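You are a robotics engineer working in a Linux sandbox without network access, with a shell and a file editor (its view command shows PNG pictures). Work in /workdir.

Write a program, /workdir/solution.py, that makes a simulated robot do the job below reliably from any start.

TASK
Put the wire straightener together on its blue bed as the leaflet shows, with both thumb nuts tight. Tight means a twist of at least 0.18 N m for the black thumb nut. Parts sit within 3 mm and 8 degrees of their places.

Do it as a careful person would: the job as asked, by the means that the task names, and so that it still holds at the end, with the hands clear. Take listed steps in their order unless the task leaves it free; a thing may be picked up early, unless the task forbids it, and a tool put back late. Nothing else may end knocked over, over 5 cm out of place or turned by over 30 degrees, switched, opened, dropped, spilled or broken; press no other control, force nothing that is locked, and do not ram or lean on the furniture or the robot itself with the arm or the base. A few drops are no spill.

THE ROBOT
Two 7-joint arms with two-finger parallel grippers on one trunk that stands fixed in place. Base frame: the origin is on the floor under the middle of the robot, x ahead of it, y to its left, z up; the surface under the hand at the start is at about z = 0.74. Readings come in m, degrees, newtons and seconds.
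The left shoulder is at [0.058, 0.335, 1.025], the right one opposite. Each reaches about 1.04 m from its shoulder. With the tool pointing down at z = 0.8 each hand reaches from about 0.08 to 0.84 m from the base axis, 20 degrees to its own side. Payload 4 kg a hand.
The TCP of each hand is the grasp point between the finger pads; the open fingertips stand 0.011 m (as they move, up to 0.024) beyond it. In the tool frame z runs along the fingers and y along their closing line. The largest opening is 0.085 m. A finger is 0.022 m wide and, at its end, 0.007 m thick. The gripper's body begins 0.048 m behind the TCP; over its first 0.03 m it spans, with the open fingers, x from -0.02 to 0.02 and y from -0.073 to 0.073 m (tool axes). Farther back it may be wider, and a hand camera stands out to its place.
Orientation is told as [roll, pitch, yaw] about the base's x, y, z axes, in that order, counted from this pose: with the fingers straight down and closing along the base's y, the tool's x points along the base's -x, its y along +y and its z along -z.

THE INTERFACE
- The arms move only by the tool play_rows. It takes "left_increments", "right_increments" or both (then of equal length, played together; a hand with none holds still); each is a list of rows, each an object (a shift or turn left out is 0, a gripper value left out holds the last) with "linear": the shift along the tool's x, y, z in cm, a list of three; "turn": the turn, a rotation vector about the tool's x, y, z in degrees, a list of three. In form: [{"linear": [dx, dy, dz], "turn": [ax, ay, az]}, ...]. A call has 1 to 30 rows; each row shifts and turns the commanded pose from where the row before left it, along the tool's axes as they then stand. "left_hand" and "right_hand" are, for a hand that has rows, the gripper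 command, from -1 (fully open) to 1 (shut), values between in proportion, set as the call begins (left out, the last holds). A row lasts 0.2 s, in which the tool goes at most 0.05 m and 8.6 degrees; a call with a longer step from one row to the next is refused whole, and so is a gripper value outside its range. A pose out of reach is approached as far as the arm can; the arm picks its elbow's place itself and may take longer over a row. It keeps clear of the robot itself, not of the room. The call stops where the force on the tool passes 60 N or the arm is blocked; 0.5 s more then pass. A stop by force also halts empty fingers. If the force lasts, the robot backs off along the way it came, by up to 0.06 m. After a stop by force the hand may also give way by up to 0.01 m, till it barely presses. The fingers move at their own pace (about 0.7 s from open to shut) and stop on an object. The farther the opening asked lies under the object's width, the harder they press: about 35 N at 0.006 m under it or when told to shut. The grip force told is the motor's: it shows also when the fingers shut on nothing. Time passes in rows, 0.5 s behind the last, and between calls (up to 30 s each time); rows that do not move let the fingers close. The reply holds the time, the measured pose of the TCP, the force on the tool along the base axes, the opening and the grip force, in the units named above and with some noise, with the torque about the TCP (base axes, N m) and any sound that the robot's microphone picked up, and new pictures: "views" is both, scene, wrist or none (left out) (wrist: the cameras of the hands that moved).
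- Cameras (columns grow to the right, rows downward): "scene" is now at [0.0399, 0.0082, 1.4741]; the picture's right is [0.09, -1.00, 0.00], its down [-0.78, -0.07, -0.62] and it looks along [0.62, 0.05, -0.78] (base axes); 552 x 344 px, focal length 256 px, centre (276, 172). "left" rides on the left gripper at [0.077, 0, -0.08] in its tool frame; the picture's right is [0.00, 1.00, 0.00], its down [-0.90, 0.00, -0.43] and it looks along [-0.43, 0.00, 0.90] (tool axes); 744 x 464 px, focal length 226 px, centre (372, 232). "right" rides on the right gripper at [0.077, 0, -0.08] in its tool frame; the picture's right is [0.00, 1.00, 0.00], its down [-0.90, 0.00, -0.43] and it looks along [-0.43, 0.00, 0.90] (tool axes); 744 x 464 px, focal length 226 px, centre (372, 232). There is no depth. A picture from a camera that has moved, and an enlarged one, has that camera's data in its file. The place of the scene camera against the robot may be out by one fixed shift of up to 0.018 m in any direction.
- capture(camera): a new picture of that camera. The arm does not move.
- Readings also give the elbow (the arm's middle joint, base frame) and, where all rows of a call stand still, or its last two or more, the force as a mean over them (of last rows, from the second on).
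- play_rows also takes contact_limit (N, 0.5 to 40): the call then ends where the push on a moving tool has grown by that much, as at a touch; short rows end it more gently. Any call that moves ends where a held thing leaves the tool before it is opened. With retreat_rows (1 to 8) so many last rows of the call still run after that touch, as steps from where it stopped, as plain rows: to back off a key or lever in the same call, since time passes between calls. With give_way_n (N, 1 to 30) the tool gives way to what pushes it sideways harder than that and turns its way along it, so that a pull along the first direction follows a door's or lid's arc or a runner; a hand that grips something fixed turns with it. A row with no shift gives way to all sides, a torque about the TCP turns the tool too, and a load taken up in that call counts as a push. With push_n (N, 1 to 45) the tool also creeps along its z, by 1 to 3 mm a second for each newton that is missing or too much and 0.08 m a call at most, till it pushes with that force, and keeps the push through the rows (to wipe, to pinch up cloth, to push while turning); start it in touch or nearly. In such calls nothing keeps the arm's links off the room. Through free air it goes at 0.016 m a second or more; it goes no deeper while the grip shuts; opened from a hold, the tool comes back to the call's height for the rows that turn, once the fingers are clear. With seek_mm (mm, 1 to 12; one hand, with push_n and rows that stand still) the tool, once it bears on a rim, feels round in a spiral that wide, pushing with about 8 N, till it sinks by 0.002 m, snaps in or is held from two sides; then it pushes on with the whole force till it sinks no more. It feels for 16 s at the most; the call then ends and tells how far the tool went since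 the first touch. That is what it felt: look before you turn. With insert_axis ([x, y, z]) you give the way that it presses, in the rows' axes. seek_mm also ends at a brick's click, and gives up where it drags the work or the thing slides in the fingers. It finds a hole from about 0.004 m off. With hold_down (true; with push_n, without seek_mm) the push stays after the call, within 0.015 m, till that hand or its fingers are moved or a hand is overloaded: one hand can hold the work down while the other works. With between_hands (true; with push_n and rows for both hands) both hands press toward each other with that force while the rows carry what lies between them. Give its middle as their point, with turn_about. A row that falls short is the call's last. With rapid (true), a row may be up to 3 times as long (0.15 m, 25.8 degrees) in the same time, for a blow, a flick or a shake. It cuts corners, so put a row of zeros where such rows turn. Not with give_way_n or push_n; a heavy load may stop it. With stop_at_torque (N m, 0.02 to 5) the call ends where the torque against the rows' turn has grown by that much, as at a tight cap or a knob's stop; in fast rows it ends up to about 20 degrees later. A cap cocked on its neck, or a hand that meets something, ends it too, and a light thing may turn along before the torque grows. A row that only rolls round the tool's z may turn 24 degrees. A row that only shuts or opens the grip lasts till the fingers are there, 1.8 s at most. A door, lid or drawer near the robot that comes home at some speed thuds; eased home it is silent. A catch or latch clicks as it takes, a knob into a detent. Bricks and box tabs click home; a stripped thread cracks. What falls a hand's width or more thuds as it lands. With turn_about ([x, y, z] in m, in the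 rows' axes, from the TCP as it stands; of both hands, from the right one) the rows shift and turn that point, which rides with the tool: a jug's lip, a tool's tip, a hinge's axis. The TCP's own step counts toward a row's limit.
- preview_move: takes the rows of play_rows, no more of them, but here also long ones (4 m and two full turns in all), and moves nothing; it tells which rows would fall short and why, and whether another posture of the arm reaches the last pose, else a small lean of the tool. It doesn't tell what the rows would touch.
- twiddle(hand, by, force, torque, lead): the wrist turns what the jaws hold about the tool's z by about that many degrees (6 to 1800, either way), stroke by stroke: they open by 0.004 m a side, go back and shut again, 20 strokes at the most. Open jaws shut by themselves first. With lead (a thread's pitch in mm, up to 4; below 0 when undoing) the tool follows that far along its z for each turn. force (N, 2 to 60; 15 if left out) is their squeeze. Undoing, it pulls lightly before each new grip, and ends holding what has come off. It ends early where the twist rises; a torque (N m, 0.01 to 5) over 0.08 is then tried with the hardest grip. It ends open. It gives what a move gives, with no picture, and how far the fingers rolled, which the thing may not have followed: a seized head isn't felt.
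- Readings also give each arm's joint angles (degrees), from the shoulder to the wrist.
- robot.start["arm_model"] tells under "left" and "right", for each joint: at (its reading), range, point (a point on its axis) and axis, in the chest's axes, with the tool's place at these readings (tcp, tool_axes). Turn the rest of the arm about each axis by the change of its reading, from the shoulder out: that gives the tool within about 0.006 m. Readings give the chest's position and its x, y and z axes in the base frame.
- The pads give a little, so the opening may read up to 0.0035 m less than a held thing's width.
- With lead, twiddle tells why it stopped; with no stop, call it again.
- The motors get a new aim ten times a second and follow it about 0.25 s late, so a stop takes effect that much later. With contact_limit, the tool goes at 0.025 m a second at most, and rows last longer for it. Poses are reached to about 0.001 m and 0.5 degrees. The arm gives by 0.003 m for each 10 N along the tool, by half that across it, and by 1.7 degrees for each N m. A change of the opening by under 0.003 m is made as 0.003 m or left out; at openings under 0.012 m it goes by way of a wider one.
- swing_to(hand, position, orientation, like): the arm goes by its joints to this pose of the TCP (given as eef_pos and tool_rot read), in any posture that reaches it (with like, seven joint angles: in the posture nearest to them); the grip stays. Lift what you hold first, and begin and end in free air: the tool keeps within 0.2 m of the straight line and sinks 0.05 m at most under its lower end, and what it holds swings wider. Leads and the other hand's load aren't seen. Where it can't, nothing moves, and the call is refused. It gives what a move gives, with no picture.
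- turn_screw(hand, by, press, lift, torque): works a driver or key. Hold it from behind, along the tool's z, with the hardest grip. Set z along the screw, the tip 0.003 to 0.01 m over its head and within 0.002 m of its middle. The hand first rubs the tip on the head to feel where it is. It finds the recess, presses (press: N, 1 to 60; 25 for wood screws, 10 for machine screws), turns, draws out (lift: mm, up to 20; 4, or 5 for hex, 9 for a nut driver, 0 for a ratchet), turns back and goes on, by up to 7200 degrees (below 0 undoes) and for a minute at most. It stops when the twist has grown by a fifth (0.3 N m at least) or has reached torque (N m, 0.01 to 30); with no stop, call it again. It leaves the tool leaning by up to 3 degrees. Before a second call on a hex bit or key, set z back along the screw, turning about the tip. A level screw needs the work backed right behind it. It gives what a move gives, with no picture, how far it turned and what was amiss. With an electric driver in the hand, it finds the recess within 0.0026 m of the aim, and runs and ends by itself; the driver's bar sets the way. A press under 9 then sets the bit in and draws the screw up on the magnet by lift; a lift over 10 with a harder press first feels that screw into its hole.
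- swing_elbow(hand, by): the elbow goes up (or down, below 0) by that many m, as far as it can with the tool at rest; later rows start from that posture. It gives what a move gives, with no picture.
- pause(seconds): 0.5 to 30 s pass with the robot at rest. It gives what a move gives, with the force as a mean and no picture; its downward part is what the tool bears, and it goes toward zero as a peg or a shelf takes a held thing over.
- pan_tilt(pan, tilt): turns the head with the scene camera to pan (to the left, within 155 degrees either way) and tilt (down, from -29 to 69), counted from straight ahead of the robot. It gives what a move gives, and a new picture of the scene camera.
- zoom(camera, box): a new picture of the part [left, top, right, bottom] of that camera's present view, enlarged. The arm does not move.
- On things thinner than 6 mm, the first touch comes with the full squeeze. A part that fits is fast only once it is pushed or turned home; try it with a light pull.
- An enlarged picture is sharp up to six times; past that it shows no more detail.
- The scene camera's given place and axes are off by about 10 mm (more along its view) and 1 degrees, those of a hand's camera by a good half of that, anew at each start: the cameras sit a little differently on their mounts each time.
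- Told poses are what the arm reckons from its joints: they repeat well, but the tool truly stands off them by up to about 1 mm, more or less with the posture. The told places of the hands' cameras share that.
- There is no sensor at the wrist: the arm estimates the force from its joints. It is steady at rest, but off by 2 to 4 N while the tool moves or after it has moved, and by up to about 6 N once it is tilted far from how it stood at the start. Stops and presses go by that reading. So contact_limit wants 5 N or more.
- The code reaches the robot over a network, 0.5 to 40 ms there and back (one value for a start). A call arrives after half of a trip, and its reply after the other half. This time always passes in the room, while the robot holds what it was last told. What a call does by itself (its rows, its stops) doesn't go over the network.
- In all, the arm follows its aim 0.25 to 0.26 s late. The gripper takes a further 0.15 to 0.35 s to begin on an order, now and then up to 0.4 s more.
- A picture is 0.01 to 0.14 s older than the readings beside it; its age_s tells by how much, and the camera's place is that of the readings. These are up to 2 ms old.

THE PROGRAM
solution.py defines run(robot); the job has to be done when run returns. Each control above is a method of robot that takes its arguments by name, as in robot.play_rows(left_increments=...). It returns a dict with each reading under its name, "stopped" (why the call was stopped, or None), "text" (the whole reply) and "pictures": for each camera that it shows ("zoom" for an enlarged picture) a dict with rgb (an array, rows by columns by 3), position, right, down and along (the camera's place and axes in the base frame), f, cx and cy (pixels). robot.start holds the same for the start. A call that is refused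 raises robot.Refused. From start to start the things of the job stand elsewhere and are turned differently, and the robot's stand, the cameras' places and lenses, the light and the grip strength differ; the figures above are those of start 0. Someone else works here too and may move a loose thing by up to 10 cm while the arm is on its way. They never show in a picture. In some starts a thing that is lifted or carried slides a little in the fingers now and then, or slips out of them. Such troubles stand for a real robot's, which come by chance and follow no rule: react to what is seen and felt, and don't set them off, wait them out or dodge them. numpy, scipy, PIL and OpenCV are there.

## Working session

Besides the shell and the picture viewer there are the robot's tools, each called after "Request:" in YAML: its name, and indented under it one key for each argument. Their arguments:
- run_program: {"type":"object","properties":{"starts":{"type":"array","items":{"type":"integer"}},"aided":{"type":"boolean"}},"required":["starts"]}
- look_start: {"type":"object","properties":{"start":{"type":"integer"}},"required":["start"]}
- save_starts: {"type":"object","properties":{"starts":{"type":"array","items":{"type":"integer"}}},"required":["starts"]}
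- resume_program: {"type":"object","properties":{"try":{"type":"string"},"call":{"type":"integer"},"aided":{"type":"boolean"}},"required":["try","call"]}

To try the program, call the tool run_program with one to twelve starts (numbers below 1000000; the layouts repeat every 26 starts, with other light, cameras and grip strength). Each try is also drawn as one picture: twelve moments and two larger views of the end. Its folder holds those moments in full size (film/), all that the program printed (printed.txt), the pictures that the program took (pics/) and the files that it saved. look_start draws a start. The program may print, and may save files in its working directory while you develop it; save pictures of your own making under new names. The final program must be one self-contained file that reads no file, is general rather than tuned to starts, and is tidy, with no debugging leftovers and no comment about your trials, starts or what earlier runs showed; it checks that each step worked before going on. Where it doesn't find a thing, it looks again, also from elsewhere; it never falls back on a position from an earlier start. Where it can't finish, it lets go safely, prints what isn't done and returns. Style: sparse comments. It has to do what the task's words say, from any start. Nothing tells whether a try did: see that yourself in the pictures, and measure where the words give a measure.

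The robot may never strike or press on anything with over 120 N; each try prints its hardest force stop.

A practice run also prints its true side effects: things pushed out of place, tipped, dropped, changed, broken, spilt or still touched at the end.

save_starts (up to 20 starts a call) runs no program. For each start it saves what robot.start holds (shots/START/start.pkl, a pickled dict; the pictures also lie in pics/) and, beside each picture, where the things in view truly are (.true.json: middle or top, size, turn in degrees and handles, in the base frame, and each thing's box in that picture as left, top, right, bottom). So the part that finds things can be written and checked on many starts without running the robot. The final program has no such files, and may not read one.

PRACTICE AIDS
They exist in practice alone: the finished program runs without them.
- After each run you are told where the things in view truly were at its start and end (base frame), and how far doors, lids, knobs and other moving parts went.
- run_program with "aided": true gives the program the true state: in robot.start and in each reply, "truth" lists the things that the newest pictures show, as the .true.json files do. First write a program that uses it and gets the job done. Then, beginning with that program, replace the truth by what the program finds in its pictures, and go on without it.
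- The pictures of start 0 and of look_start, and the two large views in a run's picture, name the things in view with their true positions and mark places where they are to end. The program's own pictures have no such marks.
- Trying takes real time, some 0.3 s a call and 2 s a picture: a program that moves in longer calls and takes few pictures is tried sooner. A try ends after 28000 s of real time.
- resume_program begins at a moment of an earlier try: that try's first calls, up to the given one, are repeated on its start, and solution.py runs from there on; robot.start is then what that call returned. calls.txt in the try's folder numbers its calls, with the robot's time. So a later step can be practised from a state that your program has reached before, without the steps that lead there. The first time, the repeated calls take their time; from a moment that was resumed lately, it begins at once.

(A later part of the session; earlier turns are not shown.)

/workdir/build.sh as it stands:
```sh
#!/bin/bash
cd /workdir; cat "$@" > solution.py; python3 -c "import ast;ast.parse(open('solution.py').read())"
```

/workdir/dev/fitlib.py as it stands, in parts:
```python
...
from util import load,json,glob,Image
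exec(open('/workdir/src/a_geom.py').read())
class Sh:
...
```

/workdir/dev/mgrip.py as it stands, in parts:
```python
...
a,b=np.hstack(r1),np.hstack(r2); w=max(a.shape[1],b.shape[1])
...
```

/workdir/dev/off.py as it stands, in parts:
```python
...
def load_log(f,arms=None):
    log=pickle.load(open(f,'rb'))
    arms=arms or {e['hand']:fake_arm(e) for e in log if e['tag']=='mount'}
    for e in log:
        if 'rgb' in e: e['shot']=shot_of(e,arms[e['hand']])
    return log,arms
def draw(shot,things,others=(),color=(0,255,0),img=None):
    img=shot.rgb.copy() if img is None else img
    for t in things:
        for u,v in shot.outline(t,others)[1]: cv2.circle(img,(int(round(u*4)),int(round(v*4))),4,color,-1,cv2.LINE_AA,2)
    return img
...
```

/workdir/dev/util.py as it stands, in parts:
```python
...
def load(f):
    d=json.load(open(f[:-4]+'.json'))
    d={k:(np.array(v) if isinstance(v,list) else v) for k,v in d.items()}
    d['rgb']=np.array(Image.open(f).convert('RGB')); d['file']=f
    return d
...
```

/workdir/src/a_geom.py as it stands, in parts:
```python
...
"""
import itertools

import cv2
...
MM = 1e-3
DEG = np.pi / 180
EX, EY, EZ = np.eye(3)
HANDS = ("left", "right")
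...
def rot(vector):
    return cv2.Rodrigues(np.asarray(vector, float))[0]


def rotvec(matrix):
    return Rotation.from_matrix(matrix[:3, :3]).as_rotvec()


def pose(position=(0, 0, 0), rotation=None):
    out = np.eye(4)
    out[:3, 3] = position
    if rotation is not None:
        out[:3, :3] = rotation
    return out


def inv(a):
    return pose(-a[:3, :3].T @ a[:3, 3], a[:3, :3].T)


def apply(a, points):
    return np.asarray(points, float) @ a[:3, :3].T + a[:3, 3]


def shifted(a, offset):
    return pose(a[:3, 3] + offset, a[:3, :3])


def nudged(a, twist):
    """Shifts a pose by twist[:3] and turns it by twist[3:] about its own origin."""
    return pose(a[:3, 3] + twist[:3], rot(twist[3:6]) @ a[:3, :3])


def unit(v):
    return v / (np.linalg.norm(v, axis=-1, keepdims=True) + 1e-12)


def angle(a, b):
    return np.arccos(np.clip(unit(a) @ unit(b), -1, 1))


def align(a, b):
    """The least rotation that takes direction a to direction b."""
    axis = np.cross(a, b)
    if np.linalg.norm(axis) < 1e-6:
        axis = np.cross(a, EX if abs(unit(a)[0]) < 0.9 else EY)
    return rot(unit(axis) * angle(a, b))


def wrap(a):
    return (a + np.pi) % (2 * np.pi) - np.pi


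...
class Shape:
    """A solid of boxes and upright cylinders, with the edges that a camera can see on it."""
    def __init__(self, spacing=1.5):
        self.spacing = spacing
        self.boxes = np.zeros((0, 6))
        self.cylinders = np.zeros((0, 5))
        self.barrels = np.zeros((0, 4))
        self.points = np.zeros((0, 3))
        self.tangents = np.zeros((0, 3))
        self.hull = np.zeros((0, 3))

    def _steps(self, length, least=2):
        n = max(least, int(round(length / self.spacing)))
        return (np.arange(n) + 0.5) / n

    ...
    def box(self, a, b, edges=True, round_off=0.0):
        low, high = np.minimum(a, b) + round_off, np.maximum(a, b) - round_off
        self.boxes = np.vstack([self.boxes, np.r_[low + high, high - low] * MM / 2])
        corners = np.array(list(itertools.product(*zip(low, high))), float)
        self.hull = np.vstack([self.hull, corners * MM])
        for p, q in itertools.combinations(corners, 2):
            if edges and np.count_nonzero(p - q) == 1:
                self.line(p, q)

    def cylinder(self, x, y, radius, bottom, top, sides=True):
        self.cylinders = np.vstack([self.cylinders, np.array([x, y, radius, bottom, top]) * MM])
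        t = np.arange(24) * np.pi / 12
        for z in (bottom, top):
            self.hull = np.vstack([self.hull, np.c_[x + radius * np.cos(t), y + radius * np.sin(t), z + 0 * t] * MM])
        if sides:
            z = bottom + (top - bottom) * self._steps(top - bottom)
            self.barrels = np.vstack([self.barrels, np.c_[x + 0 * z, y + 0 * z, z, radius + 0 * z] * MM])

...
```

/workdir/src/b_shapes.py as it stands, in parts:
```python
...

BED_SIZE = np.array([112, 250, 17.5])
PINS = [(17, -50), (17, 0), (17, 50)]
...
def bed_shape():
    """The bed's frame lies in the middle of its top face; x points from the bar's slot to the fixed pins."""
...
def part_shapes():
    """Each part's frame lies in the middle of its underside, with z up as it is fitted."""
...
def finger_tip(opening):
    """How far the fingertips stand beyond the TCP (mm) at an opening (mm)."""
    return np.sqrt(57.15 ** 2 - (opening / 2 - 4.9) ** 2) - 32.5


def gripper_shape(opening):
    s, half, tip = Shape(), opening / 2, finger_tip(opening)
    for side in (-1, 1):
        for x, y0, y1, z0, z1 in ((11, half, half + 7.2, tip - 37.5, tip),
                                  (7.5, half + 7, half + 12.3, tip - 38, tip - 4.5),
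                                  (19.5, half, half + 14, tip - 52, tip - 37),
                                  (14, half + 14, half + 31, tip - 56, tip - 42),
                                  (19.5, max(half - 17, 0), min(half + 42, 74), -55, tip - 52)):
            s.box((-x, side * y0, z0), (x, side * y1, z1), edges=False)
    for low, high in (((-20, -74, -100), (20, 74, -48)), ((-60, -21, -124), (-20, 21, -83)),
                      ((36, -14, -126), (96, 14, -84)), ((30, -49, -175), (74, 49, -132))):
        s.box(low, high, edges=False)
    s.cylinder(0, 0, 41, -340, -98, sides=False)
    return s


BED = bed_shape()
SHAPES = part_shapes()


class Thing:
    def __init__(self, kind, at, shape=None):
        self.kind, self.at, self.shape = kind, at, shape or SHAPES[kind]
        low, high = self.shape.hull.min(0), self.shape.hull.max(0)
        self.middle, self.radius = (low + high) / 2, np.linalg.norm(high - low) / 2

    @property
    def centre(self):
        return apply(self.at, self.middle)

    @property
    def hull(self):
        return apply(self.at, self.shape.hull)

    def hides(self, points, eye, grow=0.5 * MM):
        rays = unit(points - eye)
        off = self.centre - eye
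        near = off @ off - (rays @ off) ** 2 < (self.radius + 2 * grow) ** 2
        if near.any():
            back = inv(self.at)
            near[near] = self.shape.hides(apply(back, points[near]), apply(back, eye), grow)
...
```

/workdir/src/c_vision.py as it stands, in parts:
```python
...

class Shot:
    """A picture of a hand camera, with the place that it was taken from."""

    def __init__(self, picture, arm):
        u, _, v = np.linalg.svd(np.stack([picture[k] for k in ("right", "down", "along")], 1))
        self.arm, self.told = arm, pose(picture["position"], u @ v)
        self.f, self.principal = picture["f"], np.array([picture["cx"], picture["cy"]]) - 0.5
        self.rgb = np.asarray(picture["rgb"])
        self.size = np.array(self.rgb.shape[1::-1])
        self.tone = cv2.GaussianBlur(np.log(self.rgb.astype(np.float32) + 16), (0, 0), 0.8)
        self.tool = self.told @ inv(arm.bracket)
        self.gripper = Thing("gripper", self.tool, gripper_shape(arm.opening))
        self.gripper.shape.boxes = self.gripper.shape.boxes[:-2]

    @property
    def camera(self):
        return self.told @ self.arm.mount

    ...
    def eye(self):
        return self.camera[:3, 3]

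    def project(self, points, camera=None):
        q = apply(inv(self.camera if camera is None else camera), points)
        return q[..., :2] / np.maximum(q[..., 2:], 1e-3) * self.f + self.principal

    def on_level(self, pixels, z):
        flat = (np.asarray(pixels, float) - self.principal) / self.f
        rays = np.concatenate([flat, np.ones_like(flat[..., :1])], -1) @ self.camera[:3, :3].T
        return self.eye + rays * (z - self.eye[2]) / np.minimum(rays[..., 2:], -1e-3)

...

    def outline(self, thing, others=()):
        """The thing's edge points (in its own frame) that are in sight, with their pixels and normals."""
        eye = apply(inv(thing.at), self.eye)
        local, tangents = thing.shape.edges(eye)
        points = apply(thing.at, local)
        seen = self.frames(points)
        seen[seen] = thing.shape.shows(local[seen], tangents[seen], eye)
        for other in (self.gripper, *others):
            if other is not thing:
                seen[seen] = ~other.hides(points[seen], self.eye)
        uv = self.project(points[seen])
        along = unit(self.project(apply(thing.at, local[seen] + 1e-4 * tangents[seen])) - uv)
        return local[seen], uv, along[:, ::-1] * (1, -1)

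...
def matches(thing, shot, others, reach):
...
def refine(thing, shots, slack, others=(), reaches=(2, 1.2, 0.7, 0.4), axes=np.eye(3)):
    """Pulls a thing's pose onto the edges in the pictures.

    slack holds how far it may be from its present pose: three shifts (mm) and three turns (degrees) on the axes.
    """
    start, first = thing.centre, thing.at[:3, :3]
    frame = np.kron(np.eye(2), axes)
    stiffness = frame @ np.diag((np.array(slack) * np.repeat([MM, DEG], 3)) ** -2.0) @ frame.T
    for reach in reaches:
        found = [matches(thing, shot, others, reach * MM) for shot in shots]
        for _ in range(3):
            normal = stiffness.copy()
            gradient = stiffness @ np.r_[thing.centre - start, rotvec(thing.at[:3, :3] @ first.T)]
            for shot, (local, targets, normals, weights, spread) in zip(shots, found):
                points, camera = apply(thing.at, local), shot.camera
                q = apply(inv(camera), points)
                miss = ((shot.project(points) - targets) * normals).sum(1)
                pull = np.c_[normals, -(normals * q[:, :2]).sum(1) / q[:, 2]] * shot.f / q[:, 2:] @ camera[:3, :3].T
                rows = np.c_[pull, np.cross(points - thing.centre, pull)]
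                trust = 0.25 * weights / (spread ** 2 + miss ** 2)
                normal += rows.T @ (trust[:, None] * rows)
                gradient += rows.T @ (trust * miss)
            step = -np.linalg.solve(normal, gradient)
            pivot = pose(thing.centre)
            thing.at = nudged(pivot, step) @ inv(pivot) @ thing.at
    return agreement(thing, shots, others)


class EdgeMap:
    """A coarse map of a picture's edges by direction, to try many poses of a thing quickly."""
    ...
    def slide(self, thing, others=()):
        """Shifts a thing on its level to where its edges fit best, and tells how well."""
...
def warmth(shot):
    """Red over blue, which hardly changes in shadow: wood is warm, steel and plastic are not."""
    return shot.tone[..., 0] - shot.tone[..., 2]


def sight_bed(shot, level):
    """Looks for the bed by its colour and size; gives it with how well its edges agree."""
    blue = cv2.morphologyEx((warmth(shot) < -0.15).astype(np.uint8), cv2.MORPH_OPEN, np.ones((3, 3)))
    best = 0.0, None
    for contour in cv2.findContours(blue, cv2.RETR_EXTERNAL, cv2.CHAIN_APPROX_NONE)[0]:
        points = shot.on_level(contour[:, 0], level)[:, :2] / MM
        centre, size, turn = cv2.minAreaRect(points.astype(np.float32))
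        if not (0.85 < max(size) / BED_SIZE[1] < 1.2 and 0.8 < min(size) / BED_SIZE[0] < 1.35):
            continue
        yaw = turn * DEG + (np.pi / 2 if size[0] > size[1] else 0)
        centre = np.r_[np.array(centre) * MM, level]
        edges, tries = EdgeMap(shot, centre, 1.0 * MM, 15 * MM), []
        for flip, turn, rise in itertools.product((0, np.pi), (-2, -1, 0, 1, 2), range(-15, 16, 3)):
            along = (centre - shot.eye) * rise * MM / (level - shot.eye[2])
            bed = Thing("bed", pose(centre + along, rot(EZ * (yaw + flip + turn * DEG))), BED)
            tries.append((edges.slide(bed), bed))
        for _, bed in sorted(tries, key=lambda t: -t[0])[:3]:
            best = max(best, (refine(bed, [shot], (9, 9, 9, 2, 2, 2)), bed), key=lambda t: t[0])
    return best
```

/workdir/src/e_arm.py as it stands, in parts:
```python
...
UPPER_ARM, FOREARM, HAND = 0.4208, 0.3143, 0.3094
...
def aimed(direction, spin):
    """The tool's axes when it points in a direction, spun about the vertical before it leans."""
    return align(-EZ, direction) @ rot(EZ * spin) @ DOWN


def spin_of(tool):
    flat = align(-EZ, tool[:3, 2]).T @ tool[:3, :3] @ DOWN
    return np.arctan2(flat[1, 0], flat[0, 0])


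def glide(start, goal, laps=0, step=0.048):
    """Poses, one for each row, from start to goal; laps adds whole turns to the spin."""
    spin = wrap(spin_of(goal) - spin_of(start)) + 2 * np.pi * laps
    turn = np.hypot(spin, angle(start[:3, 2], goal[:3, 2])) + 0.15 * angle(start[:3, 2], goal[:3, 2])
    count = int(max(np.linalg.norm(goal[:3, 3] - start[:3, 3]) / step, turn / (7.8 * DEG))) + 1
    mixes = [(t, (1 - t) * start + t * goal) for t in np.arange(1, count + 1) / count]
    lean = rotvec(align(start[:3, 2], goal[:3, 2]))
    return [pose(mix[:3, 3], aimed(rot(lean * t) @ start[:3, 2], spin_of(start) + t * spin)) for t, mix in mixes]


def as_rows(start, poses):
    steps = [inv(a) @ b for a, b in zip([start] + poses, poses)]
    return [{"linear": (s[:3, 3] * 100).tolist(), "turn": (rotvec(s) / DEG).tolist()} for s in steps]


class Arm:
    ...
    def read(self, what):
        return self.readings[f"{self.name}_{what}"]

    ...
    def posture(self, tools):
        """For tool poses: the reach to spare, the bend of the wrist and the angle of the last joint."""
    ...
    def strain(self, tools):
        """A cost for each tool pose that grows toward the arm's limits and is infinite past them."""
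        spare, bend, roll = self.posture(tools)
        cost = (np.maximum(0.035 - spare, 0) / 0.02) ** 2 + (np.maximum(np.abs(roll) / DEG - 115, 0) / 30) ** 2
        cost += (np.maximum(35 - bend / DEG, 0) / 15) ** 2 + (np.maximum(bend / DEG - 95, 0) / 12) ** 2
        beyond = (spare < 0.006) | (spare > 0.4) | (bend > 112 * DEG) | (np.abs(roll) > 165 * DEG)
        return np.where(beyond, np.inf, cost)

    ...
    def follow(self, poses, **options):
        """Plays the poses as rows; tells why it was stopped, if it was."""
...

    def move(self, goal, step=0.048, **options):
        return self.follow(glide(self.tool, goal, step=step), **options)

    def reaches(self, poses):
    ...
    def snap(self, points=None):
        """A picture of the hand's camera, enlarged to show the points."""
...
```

```bash
cd /workdir && python3 - <<'E'
import re
p='src/a_geom.py'; s=open(p).read()
s=s.replace("import itertools\n","import functools\nimport itertools\n")
s=s.replace("        self.hull = np.zeros((0, 3))\n","        self.pieces = []\n")
s=s.replace("        self.hull = np.vstack([self.hull, corners * MM])\n","        self.pieces.append(corners * MM)\n")
s=s.replace("""        t = np.arange(24) * np.pi / 12
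        for z in (bottom, top):
            self.hull = np.vstack([self.hull, np.c_[x + radius * np.cos(t), y + radius * np.sin(t), z + 0 * t] * MM])
""","""        t = np.arange(48) * np.pi / 12
        self.pieces.append(np.c_[x + radius * np.cos(t), y + radius * np.sin(t), np.repeat([bottom, top], 24)] * MM)
""")
s=s.replace("""    def _steps(self""","""    @functools.cached_property
    def hull(self):
        return np.vstack(self.pieces)

    def _steps(self""")
s=s.replace("""def unit(v):""","""def about(a, point, rotation):
    \"\"\"Turns a pose about a point.\"\"\"
    return pose(point + rotation @ (a[:3, 3] - point), rotation @ a[:3, :3])


def unit(v):""")
s=s.replace("np.arccos(np.clip(unit(a) @ unit(b), -1, 1))","np.arccos(np.clip((unit(a) * unit(b)).sum(-1), -1, 1))")
s=s.replace("""def align(a, b):""","""def turn_between(a, b):
    return np.arccos(np.clip(((a[..., :3, :3] * b[..., :3, :3]).sum((-1, -2)) - 1) / 2, -1, 1))


def align(a, b):""")
open(p,'w').write(s)

p='src/b_shapes.py'; s=open(p).read()
a=s.index("def gripper_shape"); b=s.index("BED = bed_shape()")
s=s[:a]+'''def gripper_shape(opening):
    """The first four boxes are the fingers; the last two hold the camera."""
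    s, half, tip = Shape(), opening / 2, finger_tip(opening)
    for x, y0, y1, z0, z1 in ((11, half, half + 7.2, tip - 37.5, tip),
                              (7.5, half + 7, half + 12.3, tip - 38, tip - 4.5),
                              (19.5, half, half + 14, tip - 52, tip - 37),
                              (14, half + 14, half + 31, tip - 56, tip - 42),
                              (19.5, max(half - 17, 0), min(half + 42, 74), -55, tip - 52)):
        for side in (-1, 1):
            s.box((-x, side * y0, z0), (x, side * y1, z1), edges=False)
    for low, high in (((-20, -74, -100), (20, 74, -48)), ((-60, -21, -124), (-20, 21, -83)),
                      ((-39, -39, -200), (39, 39, -98)), ((36, -14, -126), (96, 14, -84)),
                      ((30, -49, -175), (74, 49, -132))):
        s.box(low, high, edges=False)
    return s


def skin(boxes, spacing):
    points = []
    for box in boxes:
        steps = [np.linspace(-1, 1, int(np.ceil(2 * half / (spacing * MM))) + 1) for half in box[3:]]
        grid = np.stack(np.meshgrid(*steps), -1).reshape(-1, 3)
        points.append(box[:3] + box[3:] * grid[np.abs(grid).max(1) == 1])
    return np.vstack(points)


@functools.cache
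def gripper_skin(opening):
    """Points all over the fingers, and over the rest of the gripper."""
    boxes = gripper_shape(opening).boxes
    return skin(boxes[:4], 5), skin(boxes[4:], 16)


def board_shape():
    s = Shape(8)
    s.box(BOARD_SIZE * (-0.5, -0.5, -1), BOARD_SIZE * (0.5, 0.5, 0))
    return s


'''+s[b:]
s=s.replace("BED_SIZE = np.array([112, 250, 17.5])","BOARD_SIZE, BED_SIZE = np.array([317, 875, 18]), np.array([112, 250, 17.5])")
s=s.replace("BED = bed_shape()\nSHAPES = part_shapes()","SHAPES = dict(part_shapes(), bed=bed_shape(), board=board_shape())")
open(p,'w').write(s)

p='src/c_vision.py'; s=open(p).read()
s=s.replace("""            pivot = pose(thing.centre)
            thing.at = nudged(pivot, step) @ inv(pivot) @ thing.at
""","""            thing.at = shifted(about(thing.at, thing.centre, rot(step[3:])), step[:3])
""")
a=s.index("def sight_bed")
s=s[:a]+'''def lock_bed(shot, guess):
    """Fits the bed to one picture from a rough pose; gives how well it agrees, and the bed."""
    centre = guess[:3, 3]
    edges, tries = EdgeMap(shot, centre, 1.0 * MM, 28 * MM), []
    for turn, rise in itertools.product((-2, -1, 0, 1, 2), range(-18, 19, 3)):
        along = (centre - shot.eye) * rise * MM / (centre - shot.eye)[2]
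        bed = Thing("bed", shifted(about(guess, centre, rot(EZ * turn * DEG)), along))
        tries.append((edges.slide(bed), bed))
    return best_of((refine(bed, [shot], (9, 9, 9, 2, 2, 2)), bed) for _, bed in leading(tries, 3))


def sight_bed(shot, level):
    """Looks for the bed by its colour and size."""
    blue = cv2.morphologyEx((warmth(shot) < -0.15).astype(np.uint8), cv2.MORPH_OPEN, np.ones((3, 3)))
    found = []
    for contour in cv2.findContours(blue, cv2.RETR_EXTERNAL, cv2.CHAIN_APPROX_NONE)[0]:
        points = shot.on_level(contour[:, 0], level)[:, :2] / MM
        centre, size, turn = cv2.minAreaRect(points.astype(np.float32))
        if 0.85 < max(size) / BED_SIZE[1] < 1.25 and 0.8 < min(size) / BED_SIZE[0] < 1.45:
            for yaw in (turn + 90 * (size[0] > size[1]) + np.array([0, 180])) * DEG:
                found.append(lock_bed(shot, pose(np.r_[np.array(centre) * MM, level], rot(EZ * yaw))))
    return best_of(found)
'''
s=s.replace('''class Shot:''','''def leading(scored, count):
    return sorted(scored, key=lambda entry: -entry[0])[:count]


def best_of(scored):
    return max(scored, key=lambda entry: entry[0], default=(0.0, None))


class Shot:''')
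s=s.replace('''        self.gripper.shape.boxes = self.gripper.shape.boxes[:-2]
''','''        self.gripper.shape.boxes = self.gripper.shape.boxes[:-4]
        self.gripper.shape.pieces = self.gripper.shape.pieces[:-4]
''')
s=s.replace('''    def outline(self, thing''','''    def silhouette(self, things):
        mask = np.zeros(self.size[::-1], np.uint8)
        for thing in things:
            for piece in thing.shape.pieces:
                uv = np.clip(self.project(apply(thing.at, piece)), -2e4, 2e4)
                cv2.fillConvexPoly(mask, cv2.convexHull(np.round(uv).astype(np.int32)), 1)
        return mask

    def outline(self, thing''')
open(p,'w').write(s)
E
grep -n "hull" src/*.py; sed -n 1,200p dev/mgrip.py | head -40
```

```text
src/a_geom.py:98:    def hull(self):
src/b_shapes.py:129:        low, high = self.shape.hull.min(0), self.shape.hull.max(0)
src/b_shapes.py:137:    def hull(self):
src/b_shapes.py:138:        return apply(self.at, self.shape.hull)
from fitlib import *
import pickle
L=pickle.load(open('runs/006_start0/log.pk','rb'))
PB,TB,mR=pickle.load(open('dev/bed.pk','rb')); mR[6]=0
R0=np.diag([-1.,1,-1])
def tool(st,h): return pose(st[h+'_eef_pos'],Rotation.from_euler('xyz',st[h+'_tool_rot'],degrees=True).as_matrix()@R0)
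def plane(d,T,ax,off,a0,a1,z0,z1,res,step=20):
    s=Sh(d); A,Z=np.meshgrid(np.arange(a0,a1,res),np.arange(z0,z1,res))
    X=np.stack([A,A*0+off,Z] if ax==0 else [A*0+off,A,Z],-1).reshape(-1,3)*MM
    uv=s.proj(apply(T,X),mR).reshape(*A.shape,2).astype('f4')
    o=cv2.remap(s.rgb,uv[...,0],uv[...,1],cv2.INTER_CUBIC); o=((o/255.)**0.6*255).astype('u1')
    for k in range(-200,200,step):
        c=int((k-a0)/res); cv2.putText(o,str(k),(c-10,10),0,0.33,(255,0,0)); cv2.putText(o,str(k),(0,int((k-z0)/res)+4),0,0.33,(255,0,0))
    for k in range(-200,200,step//2):
        for j in range(-300,200,step//2):
            if a0<k<a1 and z0<j<z1: cv2.circle(o,(int((k-a0)/res),int((j-z0)/res)),1,(255,0,0),-1)
    return o
O=[d for d in L if d['file']=='other']
r1=[plane(d,tool(d['state'],'left'),ax,0,-80+20*(ax==0),80+40*(ax==0),-190,40,0.4) for d,ax in zip(O[:3],(0,1,1))]
G=[d for d in L if d['file']=='grip']
r2=[plane(d,tool(d['state'],'right'),1,11,0,75,-60,32,0.22,10) for d in (G[0],G[2],G[4],G[6])]
print([d['state']['right_gripper_width'] for d in G])
a,b=np.hstack(r1),np.hstack(r2); w=max(a.shape[1],b.shape[1])
Image.fromarray(np.vstack([np.pad(x,((0,0),(0,w-x.shape[1]),(0,0))) for x in(a,b)])).save('pics/m1.png')
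```

```bash
cd /workdir && cat > src/d_terrain.py <<'E'


# ---------------------------------------------------------------- terrain

MAP_CORNER, MAP_SIZE = np.array([0.0, -0.9]), np.array([1250, 1800])


def cells(points):
    return np.clip((points[..., :2] - MAP_CORNER) / MM + 0.5, 0, MAP_SIZE - 1).astype(np.int32)


def disc(radius):
    return cv2.getStructuringElement(cv2.MORPH_ELLIPSE if radius < 7 else cv2.MORPH_RECT, (2 * radius + 1,) * 2)


class Terrain:
    """How high everything stands, in cells of a millimetre."""

    def __init__(self, ground, things=()):
        layer = np.zeros_like(ground)
        pieces = [apply(thing.at, piece) for thing in things for piece in thing.shape.pieces]
        for corners in sorted(pieces, key=lambda c: c[:, 2].max()):
            cv2.fillConvexPoly(layer, cv2.convexHull(cells(corners)[:, ::-1].copy()), corners[:, 2].max())
        self.layers = {0: np.maximum(layer, ground)}

    def height(self, points, margin=0):
        if margin not in self.layers:
            self.layers[margin] = cv2.dilate(self.layers[0], disc(margin))
        index = cells(points)
        return self.layers[margin][index[..., 0], index[..., 1]]

    def sunk(self, poses, points, margin=0):
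        """For each pose, how far the points that it carries lie under the terrain, widened by a margin (mm)."""
        depths = [np.zeros(0)]
        for first in range(0, len(poses), 500):
            some = poses[first:first + 500]
            world = points @ some[:, :3, :3].transpose(0, 2, 1) + some[:, None, :3, 3]
            depths.append((self.height(world, margin) - world[..., 2]).max(1))
        return np.concatenate(depths)


def map_ground(shots, board):
    """The table's heights. Large patches that aren't wood, such as the leaflet or a cloth, rise as steep mounds."""
    table = board.hull[:, 2].min()
    x, y = np.meshgrid(*(MAP_CORNER[k] + np.arange(0, MAP_SIZE[k], 2) * MM for k in (0, 1)), indexing="ij")
    grid = np.dstack([x, y, np.full_like(x, table)])
    beside = (np.abs(apply(inv(board.at), grid)[..., :2]) - BOARD_SIZE[:2] * MM / 2).max(2)
    pale, dark = np.zeros((2, *x.shape), np.uint8)
    for shot in shots:
        uv = shot.project(grid).astype(np.float32)
        seen = cv2.remap(1 - cv2.dilate(shot.silhouette([shot.gripper, board]), disc(5)), uv, None, cv2.INTER_NEAREST) > 0
        tone = cv2.remap(shot.tone, uv, None, cv2.INTER_LINEAR)
        rim = seen & (beside < 0.06)
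        if rim.sum() > 300:
            tone -= np.median(tone[rim], 0)
            odd = seen & (beside < 0.25) & (tone[..., 0] - tone[..., 2] < -0.13)
            pale |= odd & (tone[..., 1] > -0.35)
            dark |= odd & (tone[..., 1] <= -0.35)
    heights = np.zeros(x.shape, np.float32)
    for patch, least, top in ((pale, 18, 0.3), (pale | dark, 12, 0.05)):
        patch = cv2.morphologyEx(cv2.morphologyEx(patch, cv2.MORPH_CLOSE, disc(5)), cv2.MORPH_OPEN, disc(least))
        heights = np.maximum(heights, np.minimum(cv2.distanceTransform(patch, cv2.DIST_L2, 5) * 5 * MM, top))
    return cv2.resize(heights, tuple(MAP_SIZE[::-1])) + np.float32(table)
E
python3 - <<'E'
p='/workdir/src/e_arm.py'; s=open(p).read()
a=s.index("def glide"); b=s.index("def as_rows")
s=s[:a]+'''def glide(start, goal, step, laps=0):
    """Poses, one for each row, from start to goal; laps adds whole turns to the spin."""
    spin = wrap(spin_of(goal) - spin_of(start)) + 2 * np.pi * laps
    lean = rotvec(align(start[:3, 2], goal[:3, 2]))
    way = goal[:3, 3] - start[:3, 3]
    count = int(max(np.linalg.norm(way) / step, (abs(spin) + 1.1 * np.linalg.norm(lean)) / (8.2 * DEG))) + 1
    return [pose(start[:3, 3] + t * way, aimed(rot(lean * t) @ start[:3, 2], spin_of(start) + t * spin))
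            for t in np.arange(1, count + 1) / count]


@functools.cache
def attitudes():
    """A spread of tool poses that point more or less down."""
    directions = [-EZ] + [rot(EZ * heading * DEG) @ rot(EY * lean * DEG) @ -EZ
                          for lean in (12, 24, 36) for heading in range(0, 360, 30)]
    return np.array([pose(rotation=aimed(d, spin * DEG)) for d in directions for spin in range(0, 360, 20)])


'''+s[b:]
s=s.replace('''        beyond = (spare < 0.006) | (spare > 0.4) | (bend > 112 * DEG) | (np.abs(roll) > 165 * DEG)
''','''        across = -self.side * (tools[:, 1, 3] - HAND * tools[:, 1, 2])
        cost += (np.maximum(across - 0.1, 0) / 0.1) ** 2
        beyond = (spare < 0.006) | (spare > 0.36) | (bend > 112 * DEG) | (np.abs(roll) > 152 * DEG) | (across > 0.25)
''')
s=s.replace('''    def move(self, goal, step=0.048, **options):
        return self.follow(glide(self.tool, goal, step=step), **options)
''','''    def move(self, goal, step=0.02, **options):
        return self.follow(glide(self.tool, goal, step), **options)

    def route(self, goal, terrain, load=None):
        """Poses that take the hand, and the points of its load, to the goal just clear of the terrain."""
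        def widest_roll(poses):
            roll = np.unwrap(self.posture(np.array(poses))[2])
            return np.abs(roll - roll[0] + self.roll).max()

        start, step = self.tool, 0.04 if load is None else 0.02
        poses = np.array(min(([start] + glide(start, goal, step, laps) for laps in (-1, 0, 1)), key=widest_roll))
        points = np.vstack(gripper_skin(round(self.opening)) + (() if load is None else (load,)))
        for _ in range(3):
            short = np.maximum(0.012 - self.posture(poses)[0], 0)[:, None]
            poses[:, :3, 3] -= 1.1 * short * unit((poses[:, :3, 3] - self.shoulder) * (1, 1, 0))
            lowest = poses[:, 2, 3] + terrain.sunk(poses, points, 12) + (0.015 if load is None else 0.006)
            lowest = np.max([np.pad(lowest, 1, "edge")[k:k + len(poses)] for k in range(3)], 0)
            apart = np.abs(np.subtract.outer(*[np.arange(len(poses))] * 2))
            poses[:, 2, 3] = np.maximum(poses[:, 2, 3], (lowest - 0.5 * step * apart).max(1))
        poses = [start, *poses, goal]
        return [p for a, b in zip(poses, poses[1:]) if np.abs(a - b).max() > 1e-6 for p in glide(a, b, 1.15 * step)]

    def vantage(self, target, distance, terrain, wish):
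        """The best tool pose from which the camera sees the target, with its cost; wish rates poses and sight lines."""
        tools = attitudes().copy()
        rays = tools[:, :3, :3] @ self.camera[:3, :3] @ unit(np.array([0, -0.1, 1]))
        tools[:, :3, 3] = target - distance * rays - tools[:, :3, :3] @ self.camera[:3, 3]
        line = target - rays[:, None] * np.linspace(0.012, distance, 60)[:, None]
        cost = self.strain(tools) + wish(tools, rays) + 0.3 * turn_between(tools, self.tool)
        cost += 3 * (terrain.height(line, 3) > line[..., 2]).any(1)
        cost[terrain.sunk(tools, np.vstack(gripper_skin(round(self.opening)))[::3], 12) > -0.025] = np.inf
        return cost.min(), tools[cost.argmin()]
''')
open(p,'w').write(s)
E
cat > src/h_job.py <<'E'


# ---------------------------------------------------------------- the job

TABLE = 0.74
TALLEST_PART = 0.03


class Trouble(Exception):
    pass


def steep(tools, rays):
    return (angle(rays, -EZ) / (20 * DEG)) ** 2


def afresh(shots, target):
    """Rates sight lines by how much they add to the pictures at hand."""
    def wish(tools, rays):
        alike = sum(np.exp(-(angle(rays, target - shot.eye) / (35 * DEG)) ** 2) for shot in shots)
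        return 5 * alike + (angle(rays, -EZ) / (50 * DEG)) ** 4
    return wish


class Job:
    def __init__(self, robot):
        readings = dict(robot.start)
        self.arms = [Arm(robot, name, readings) for name in HANDS]
        self.parked = set()
        self.ground = np.full(MAP_SIZE, TABLE + 0.09, np.float32)
        self.bed = self.board = None
        self.loose = []

    @property
    def things(self):
        return [thing for thing in (self.board, self.bed, *self.loose) if thing]

    def terrain(self, without=None):
        return Terrain(self.ground, [thing for thing in self.things if thing is not without])

    def skyline(self, without=None):
        """The terrain to travel over, which allows for a part standing anywhere."""
        floor = self.board.at[2, 3] + TALLEST_PART if self.board else 0
        return Terrain(np.maximum(self.ground, np.float32(floor)), [t for t in self.things if t is not without])

    def park(self, arm):
        if arm not in self.parked:
            self.parked.add(arm)
            goal = pose(arm.shoulder + (0.33, 0.17 * arm.side, -0.03), aimed(-EZ, 80 * DEG * arm.side))
            arm.follow(arm.route(goal, self.skyline()))

    def go(self, arm, goal):
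        for other in self.arms:
            if other is not arm:
                self.park(other)
        self.parked.discard(arm)
        return arm.follow(arm.route(goal, self.skyline()))

    def face(self, target, distance, wish, arms=None):
        """Brings a camera to where it sees the target; gives its arm."""
        terrain = self.skyline()
        options = [(*arm.vantage(target, distance, terrain, wish), arm) for arm in arms or self.arms]
        cost, tool, arm = min(options, key=lambda option: option[0] + (option[2] in self.parked))
        if cost == np.inf:
            return None
        self.go(arm, tool)
        return arm

    def find_bed(self, arm):
        level = TABLE + (BOARD_SIZE[2] + BED_SIZE[2]) * MM
        for x, y in itertools.product((0.65, 0.5, 0.8), (0, 0.2, -0.2)):
            if self.face(np.array([x, y, level]), 0.33, lambda tools, rays: 3 * tools[:, 0, 0], [arm]):
                score, bed = sight_bed(arm.snap(), level)
                if score > 0.5:
                    return bed
        raise Trouble("the bed is not to be seen")

    def calibrate(self, arm):
        """Looks at the bed from several sides, to learn how the camera sits on the hand."""
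        self.bed = self.bed or self.find_bed(arm)
        shots, sightings = [], []
        while len(sightings) < 6 and len(shots) < 12:
            def wish(tools, rays):
                turned = sum(np.exp(-(turn_between(tools, shot.tool) / (60 * DEG)) ** 2) for shot in shots)
                return 3 * turned + 0.5 * afresh(shots, self.bed.centre)(tools, rays)

            self.face(self.bed.centre, 0.25, wish, [arm])
            shots.append(arm.snap(apply(self.bed.at, self.bed.shape.hull * (1.3, 1.15, 1))))
            score, bed = lock_bed(shots[-1], self.bed.at)
            print('   cal', round(score, 2), bed.at[:3, 3].round(4), arm.read('joint angles'))  # DEV
            if score > 0.5:
                sightings.append((shots[-1], matches(bed, shots[-1], (), 0.4 * MM)))
        if len(sightings) < 4:
            raise Trouble(f"the {arm.name} camera does not show the bed well enough")
        self.bed.at = calibrate(arm, sightings, self.bed.at)
        return shots
E
cat > dev/t_data.py <<'E'


def run(robot):
    import time, pickle
    t0=time.time(); job=Job(robot); log=[]; truth=robot.start['truth']
    def keep(tag,s,**k): log.append(dict(tag=tag,hand=s.arm.name,rgb=s.rgb,told=s.told,f=s.f,principal=s.principal,opening=s.arm.opening,**k))
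    L,R=job.arms; wide=[]
    for arm in job.arms:
        shots=job.calibrate(arm)
        for s in shots[:2]: keep('cal',s)
        print('CAL',arm.name,(arm.mount[:3,3]*1000).round(1),(rotvec(arm.mount)/DEG).round(2),'bed',job.bed.at[:3,3].round(4),(rotvec(job.bed.at)/DEG).round(2),round(time.time()-t0))
        log.append(dict(tag='mount',hand=arm.name,mount=arm.mount,bracket=arm.bracket,bed=job.bed.at))
    things=truth if truth else []
    C=[np.array(t['centre']) for t in things]
    done=set()
    for y in (-0.02,-0.31,0.31):
        target=apply(job.bed.at,(0,y,-0.0175))
        arm=job.face(target,0.40,lambda tools,rays:steep(tools,rays)*0.5+3*tools[:,0,0])
        s=arm.snap(); keep('wide',s); wide.append(s)
        for k,c in enumerate(C):
            if abs(c[1]-target[1])<0.165 and k not in done:
                done.add(k); r=max(things[k]['size'])/2+0.02
                keep('zoom',arm.snap(c+r*np.array(list(itertools.product((-1,1),(-1,1),(0,))))),thing=k)
    job.board=Thing('board',shifted(job.bed.at,-EZ*0.0175))
    print('board',refine(job.board,wide,(30,30,0.3,0.05,0.05,2),reaches=(15,8,4,2,1)),(job.board.at[:3,3]-job.bed.at[:3,3]).round(4))
    job.ground=np.full(MAP_SIZE,TABLE+0.06,np.float32)
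    for k,t in sorted(enumerate(things),key=lambda kt:-kt[1]['centre'][1]):
        if t['tilt']>3 or t['foot_top_z'][0]<0.75 or k in (0,1,4,7,12,14):
            shots=[wide[np.argmin([abs(w.eye[1]-C[k][1]) for w in wide])]]
            for _ in range(2 if t['tilt']>3 else 1):
                arm=job.face(C[k],0.2,afresh(shots,C[k]))
                if arm is None: print('no view',t['name']); break
                r=max(t['size'])/2+0.02
                shots.append(arm.snap(C[k]+r*np.array(list(itertools.product((-1,1),(-1,1),(0,)))))); keep('close',shots[-1],thing=k)
    for arm in job.arms: job.park(arm); print(arm.read('joint angles'))
    log.append(dict(tag='truth',things=things))
    pickle.dump(log,open('log.pk','wb')); print('real',time.time()-t0)
E
./build.sh src/a_geom.py src/b_shapes.py src/c_vision.py src/d_terrain.py src/e_arm.py src/h_job.py dev/t_data.py; python3 - <<'E'
import sys; sys.path.insert(0,'/workdir/dev')
from off import *
import time
st=pickle.load(open('/workdir/shots/1/start.pkl','rb'))
robot=types.SimpleNamespace(start=st)
job=Job(robot); a=job.arms[0]
t=time.time(); T=job.skyline(); c,tool=a.vantage(np.array([.7,.06,.775]),.25,T,steep); print(c,tool,time.time()-t)
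t=time.time(); r=a.route(tool,T); print(len(r),time.time()-t); print(np.array([p[:3,3] for p in r]).round(3)); rows=as_rows(a.tool,r); print(max(np.linalg.norm(x['linear']) for x in rows),max(np.linalg.norm(x['turn']) for x in rows))
l7,arms=load_log('/workdir/runs/007_start1/log.pk'); W=[e['shot'] for e in l7 if e['tag']=='wide']; bed=[e['bed'] for e in l7 if e['tag']=='mount'][0]
board=Thing('board',shifted(bed,-EZ*.0175)); print(refine(board,W,(30,30,0.3,0.05,0.05,2),reaches=(15,8,4,2,1)),board.at[:3,3])
t=time.time(); g=map_ground(W,board); print(time.time()-t)
H=Terrain(g,[board,Thing('bed',bed)]).layers[0]
im=np.clip((H-.73)/.15*255,0,255).astype('u1')[::-1,::-1]
cv2.imwrite('/tmp/m.png',np.vstack([cv2.resize(np.dstack([im]*3),(744*2,1033))[:700],np.hstack([draw(w,[board])[::-1,::-1,::-1] for w in W[1::2]])]))
E
```

```text
3.5131429431066845 [[-1.73648178e-01 -9.84807753e-01 -2.49054364e-17  6.98411495e-01]
 [-8.99666649e-01  1.58635504e-01 -4.06736643e-01  1.16666035e-01]
 [ 4.00557400e-01 -7.06290769e-02 -9.13545458e-01  9.20018061e-01]
 [ 0.00000000e+00  0.00000000e+00  0.00000000e+00  1.00000000e+00]] 0.49308037757873535
13 0.06550049781799316
[[0.43  0.205 1.093]
 [0.452 0.198 1.079]
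 [0.475 0.19  1.064]
 [0.497 0.183 1.05 ]
 [0.519 0.176 1.035]
 [0.542 0.168 1.021]
 [0.564 0.161 1.007]
 [0.587 0.153 0.992]
 [0.609 0.146 0.978]
 [0.631 0.139 0.963]
 [0.654 0.131 0.949]
 [0.676 0.124 0.934]
 [0.698 0.117 0.92 ]]
2.7613848070978695 6.414977958747859
0.6231879460634071 [0.70352905 0.05972668 0.75843501]
1.2563416957855225
```

View /tmp/m.png

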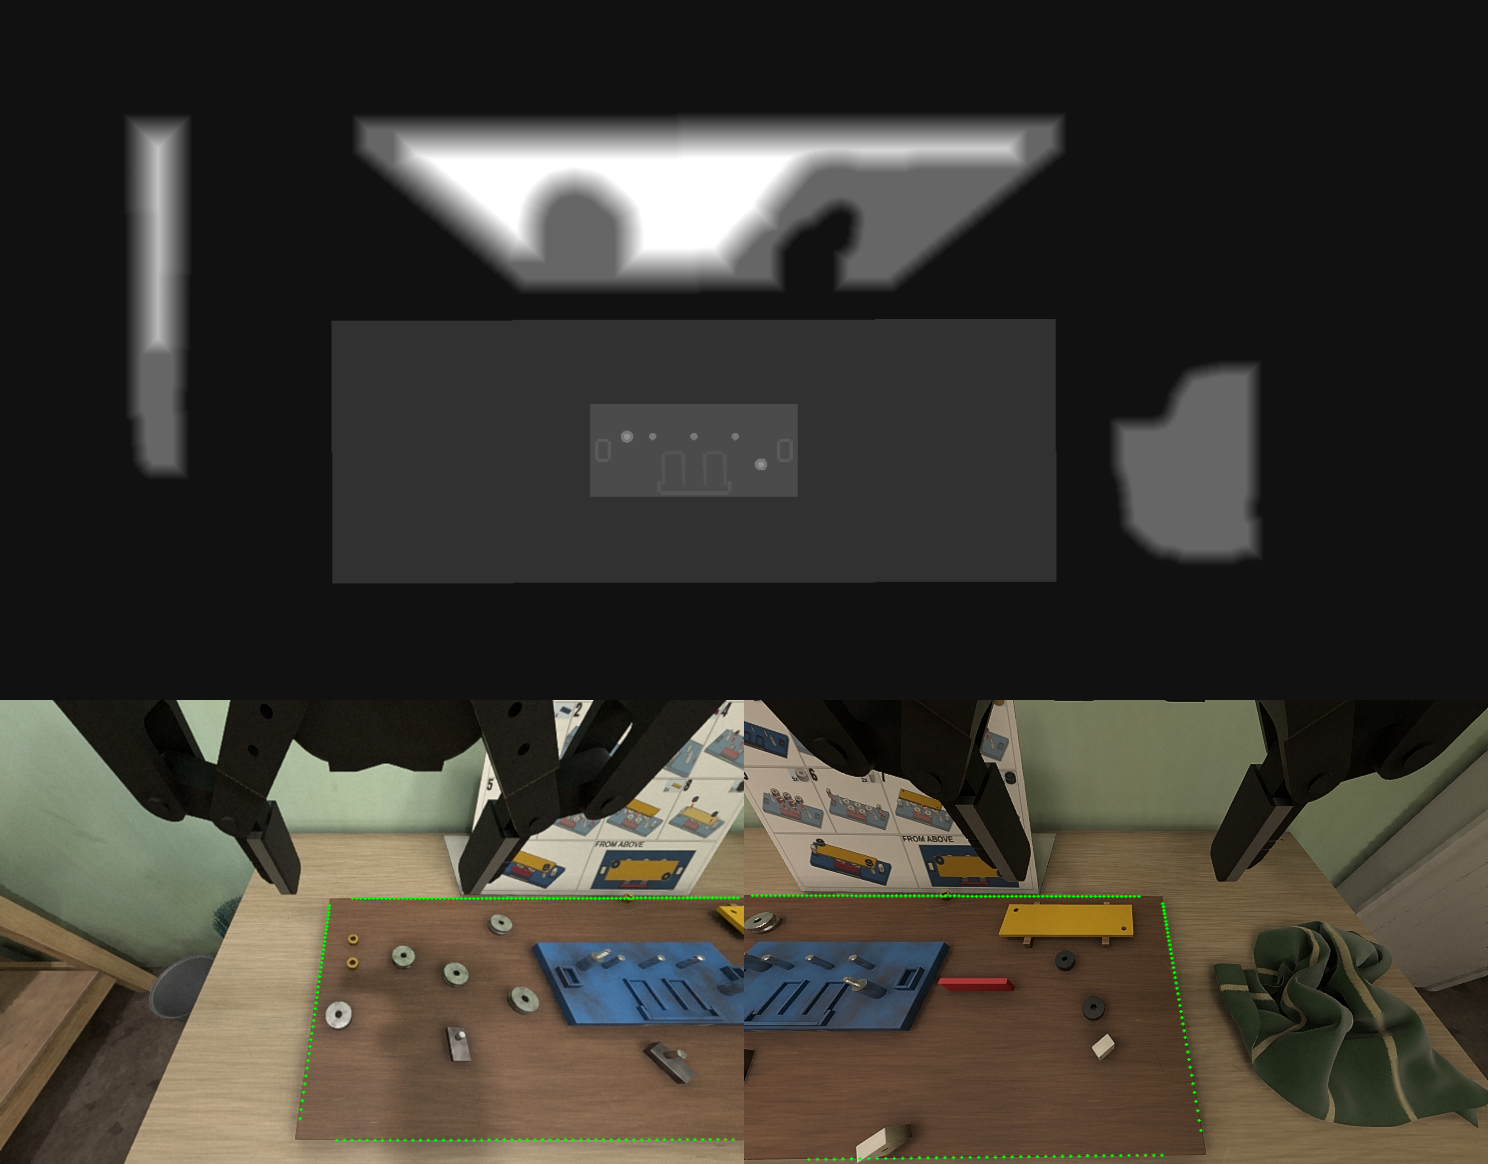

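Request:
run_program:
  starts: [8,11]
  aided: true

```text
start 8: the program ran to its end; ended at 182 s after 55 calls; force stops 0; side effects: none; picture: runs/011_start8/film.png
truly, at the start (base frame, m): 
truly, at the end (base frame, m): 
   cal 0.79 [ 0.6614 -0.0315  0.7687] [18.1, 49.6, -22.4, 54.3, 12.1, 67.9, 124.9]
   cal 0.48 [ 0.6429 -0.0495  0.7653] [5.3, 51.7, -7.4, 62.0, -33.0, 64.0, 24.6]
   cal 0.61 [ 0.6461 -0.0361  0.7703] [52.3, 52.8, 16.0, 50.8, 11.0, 70.3, 13.4]
   cal 0.36 [ 0.6639 -0.0709  0.7597] [15.9, 51.2, 17.3, 65.3, -53.1, 71.5, -84.0]
   cal 0.49 [ 0.6759 -0.0423  0.7699] [44.2, 36.6, -5.5, 94.4, 55.2, 36.5, 129.7]
   cal 0.76 [ 0.6534 -0.0506  0.7681] [47.2, 58.1, 34.1, 37.1, -18.0, 83.5, -68.4]
   cal 0.74 [ 0.6551 -0.0278  0.7733] [60.7, 52.6, 14.7, 61.3, 26.9, 64.1, 56.8]
   cal 0.33 [ 0.6467 -0.072   0.7604] [12.3, 51.3, 9.7, 63.4, -47.5, 69.1, -27.4]
   cal 0.78 [ 0.6449 -0.0391  0.7675] [43.0, 57.9, 17.5, 34.4, -4.0, 83.4, 6.2]
   cal 0.41 [ 0.6742 -0.04    0.7698] [25.0, 30.9, -10.0, 106.7, 44.1, 9.1, 126.4]
   cal 0.74 [ 0.653  -0.0343  0.7645] [-7.9, 56.3, -39.4, 63.1, -3.7, 58.4, 107.8]
CAL left [-3.4 -5.1 -8.5] [ 0.14 -0.77  0.17] bed [ 0.6547 -0.04    0.7751] [-0.04 -0.04 -0.09] 82
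   cal 0.75 [ 0.656  -0.0352  0.772 ] [21.4, 57.9, -19.4, 33.7, 16.3, 89.9, 67.9]
   cal 0.53 [ 0.661  -0.0445  0.7737] [5.5, 48.1, -8.2, 60.4, -18.8, 68.1, -24.2]
   cal 0.6 [ 0.6502 -0.0437  0.7723] [24.1, 33.1, -26.0, 105.9, 73.5, 39.3, 118.5]
   cal 0.46 [ 0.6501 -0.0487  0.7738] [2.9, 47.7, 3.9, 70.6, -42.5, 67.9, -101.9]
   cal 0.72 [ 0.6613 -0.0379  0.7733] [52.6, 44.2, 5.1, 77.0, 38.1, 57.6, -9.5]
   cal 0.38 [ 0.6462 -0.0354  0.7746] [42.9, 44.9, -14.1, 78.7, 52.6, 64.1, 80.6]
   cal 0.77 [ 0.6565 -0.0467  0.7723] [38.8, 55.7, 17.9, 38.6, -2.9, 86.7, -88.8]
   cal 0.75 [ 0.6601 -0.0378  0.7736] [-9.5, 51.7, -24.3, 65.6, -19.3, 62.8, 23.1]
CAL right [-2.   6.8 -1.2] [0.07 0.07 0.06] bed [ 0.655  -0.0407  0.7759] [-0.08 -0.08  0.03] 154
board 0.6791604201680399 [-0.002   0.0001 -0.0162]
[-47.6, 13.4, -25.2, 102.6, 6.5, 65.2, 120.1]
[-53.5, 15.1, -31.8, 102.5, 8.0, 64.9, 119.3]
real 169.15547633171082

start 11: the program ran to its end; ended at 240 s after 96 calls; force stops 0; side effects: none; picture: runs/011_start11/film.png
truly, at the start (base frame, m): slide block middle [0.483, 0.062, 0.764], turned -67.0 degrees; white wire guide middle [0.594, -0.13, 0.773], turned 70.0 degrees; slide block middle [0.577, 0.452, 0.771], turned 160.0 degrees; white wire guide middle [0.524, -0.091, 0.773], turned -108.0 degrees; brass spacer middle [0.716, 0.323, 0.763], turned 82.0 degrees; brass spacer middle [0.662, 0.476, 0.763], turned -25.0 degrees; brass spacer middle [0.758, 0.49, 0.763], turned 120.0 degrees; grooved roller middle [0.643, 0.27, 0.765], turned -134.0 degrees; grooved roller middle [0.731, 0.444, 0.765], turned 96.0 degrees; grooved roller middle [0.701, 0.531, 0.765], turned -141.0 degrees; grooved roller middle [0.826, 0.474, 0.757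], turned -93.0 degrees; grooved roller middle [0.803, 0.378, 0.765], turned -179.0 degrees; red setting bar middle [0.757, 0.16, 0.771], turned -84.0 degrees; yellow keeper plate middle [0.75, -0.18, 0.773], turned -90.0 degrees; black thumb nut middle [0.661, -0.154, 0.766], turned -162.0 degrees; black thumb nut middle [0.601, -0.253, 0.766], turned -6.0 degrees
truly, at the end (base frame, m): slide block middle [0.483, 0.062, 0.764], turned -67.0 degrees; white wire guide middle [0.594, -0.13, 0.773], turned 70.0 degrees; slide block middle [0.577, 0.452, 0.771], turned 160.0 degrees; white wire guide middle [0.524, -0.091, 0.773], turned -108.0 degrees; brass spacer middle [0.716, 0.323, 0.763], turned 82.0 degrees; brass spacer middle [0.662, 0.476, 0.763], turned -25.0 degrees; brass spacer middle [0.758, 0.49, 0.763], turned 120.0 degrees; grooved roller middle [0.643, 0.27, 0.765], turned -134.0 degrees; grooved roller middle [0.731, 0.444, 0.765], turned 96.0 degrees; grooved roller middle [0.701, 0.531, 0.765], turned -141.0 degrees; grooved roller middle [0.826, 0.474, 0.757], turned -93.0 degrees; grooved roller middle [0.803, 0.378, 0.765], turned -179.0 degrees; red setting bar middle [0.757, 0.16, 0.771], turned -84.0 degrees; yellow keeper plate middle [0.75, -0.18, 0.773], turned -90.0 degrees; black thumb nut middle [0.661, -0.154, 0.766], turned -162.0 degrees; black thumb nut middle [0.601, -0.253, 0.766], turned -6.0 degrees
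   cal 0.75 [0.6509 0.1112 0.7896] [-7.3, 44.3, -52.2, 76.0, 38.3, 64.2, 114.0]
   cal 0.63 [0.6591 0.1129 0.79  ] [6.1, 56.7, -21.8, 35.7, 6.3, 91.6, 1.4]
   cal 0.4 [0.6547 0.128  0.7962] [-2.4, 45.0, -9.4, 64.1, -18.5, 70.5, -78.1]
   cal 0.44 [0.6516 0.0947 0.7902] [41.2, 56.6, -10.8, 49.1, 42.8, 88.9, 5.5]
   cal 0.41 [0.6384 0.1133 0.7909] [7.1, 29.4, -38.0, 113.4, 79.1, 39.0, 119.4]
   cal 0.74 [0.6517 0.1043 0.7883] [46.5, 54.6, 5.3, 51.5, 30.7, 84.3, -89.2]
   cal 0.35 [0.6621 0.133  0.7982] [-21.5, 53.4, -35.8, 64.9, -9.1, 66.6, -17.9]
   cal 0.46 [0.6405 0.098  0.7927] [29.5, 40.3, -27.2, 88.6, 61.0, 65.0, 36.8]
   cal 0.72 [0.6556 0.1176 0.7876] [-29.4, 60.3, -61.0, 66.9, 15.2, 65.9, 85.2]
   cal 0.34 [0.6493 0.1379 0.7987] [-10.0, 47.2, -8.7, 69.1, -31.5, 69.9, -103.3]
   cal 0.39 [0.6431 0.0988 0.7915] [32.7, 58.2, -34.9, 53.4, 60.7, 95.4, 116.6]
   cal 0.45 [0.6527 0.0995 0.7899] [40.2, 56.6, -12.7, 49.1, 44.6, 89.4, -34.8]
CAL left [ 3.4 -6.1 14. ] [-0.32 -0.6  -0.29] bed [0.6552 0.1106 0.7749] [ 0.08 -0.16  0.08] 91
   cal 0.73 [0.6485 0.1039 0.7688] [33.9, 54.4, 0.2, 40.4, -5.6, 74.4, 67.3]
   cal 0.34 [0.648  0.1249 0.7701] [16.8, 52.7, 2.7, 59.1, -41.3, 64.3, 2.1]
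   cal 0.47 [0.6729 0.1089 0.7744] [52.9, 41.7, -1.2, 83.0, 46.0, 42.1, 135.0]
   cal 0.48 [0.6672 0.1173 0.7737] [25.9, 52.5, 24.2, 63.9, -59.0, 70.4, -88.5]
   cal 0.74 [0.6573 0.0994 0.7713] [64.2, 43.0, 17.2, 82.0, 28.3, 37.0, 66.4]
   cal 0.77 [0.6485 0.1176 0.7695] [47.0, 59.5, 24.9, 31.2, -14.6, 82.0, -14.6]
   cal 0.74 [0.6627 0.1205 0.7724] [51.2, 58.0, 37.9, 38.4, -25.6, 79.2, -89.5]
   cal 0.56 [0.6624 0.1023 0.771 ] [0.6, 43.6, -39.6, 92.1, 16.6, 20.9, 142.1]
   cal 0.75 [0.6499 0.1067 0.7664] [75.5, 47.7, 40.0, 79.9, -1.1, 36.1, 28.5]
CAL right [ 7.9 -2.8 -6.1] [ 0.18  0.39 -0.32] bed [0.6563 0.1105 0.7753] [ 0.01 -0.22  0.3 ] 170
board 0.6519078476434087 [-0.001  -0.0003 -0.0165]
[-75.2, 23.3, -64.5, 102.5, 22.0, 68.5, 103.8]
[-12.4, 11.8, 18.0, 103.2, -3.9, 65.9, 131.5]
real 226.22949981689453
```

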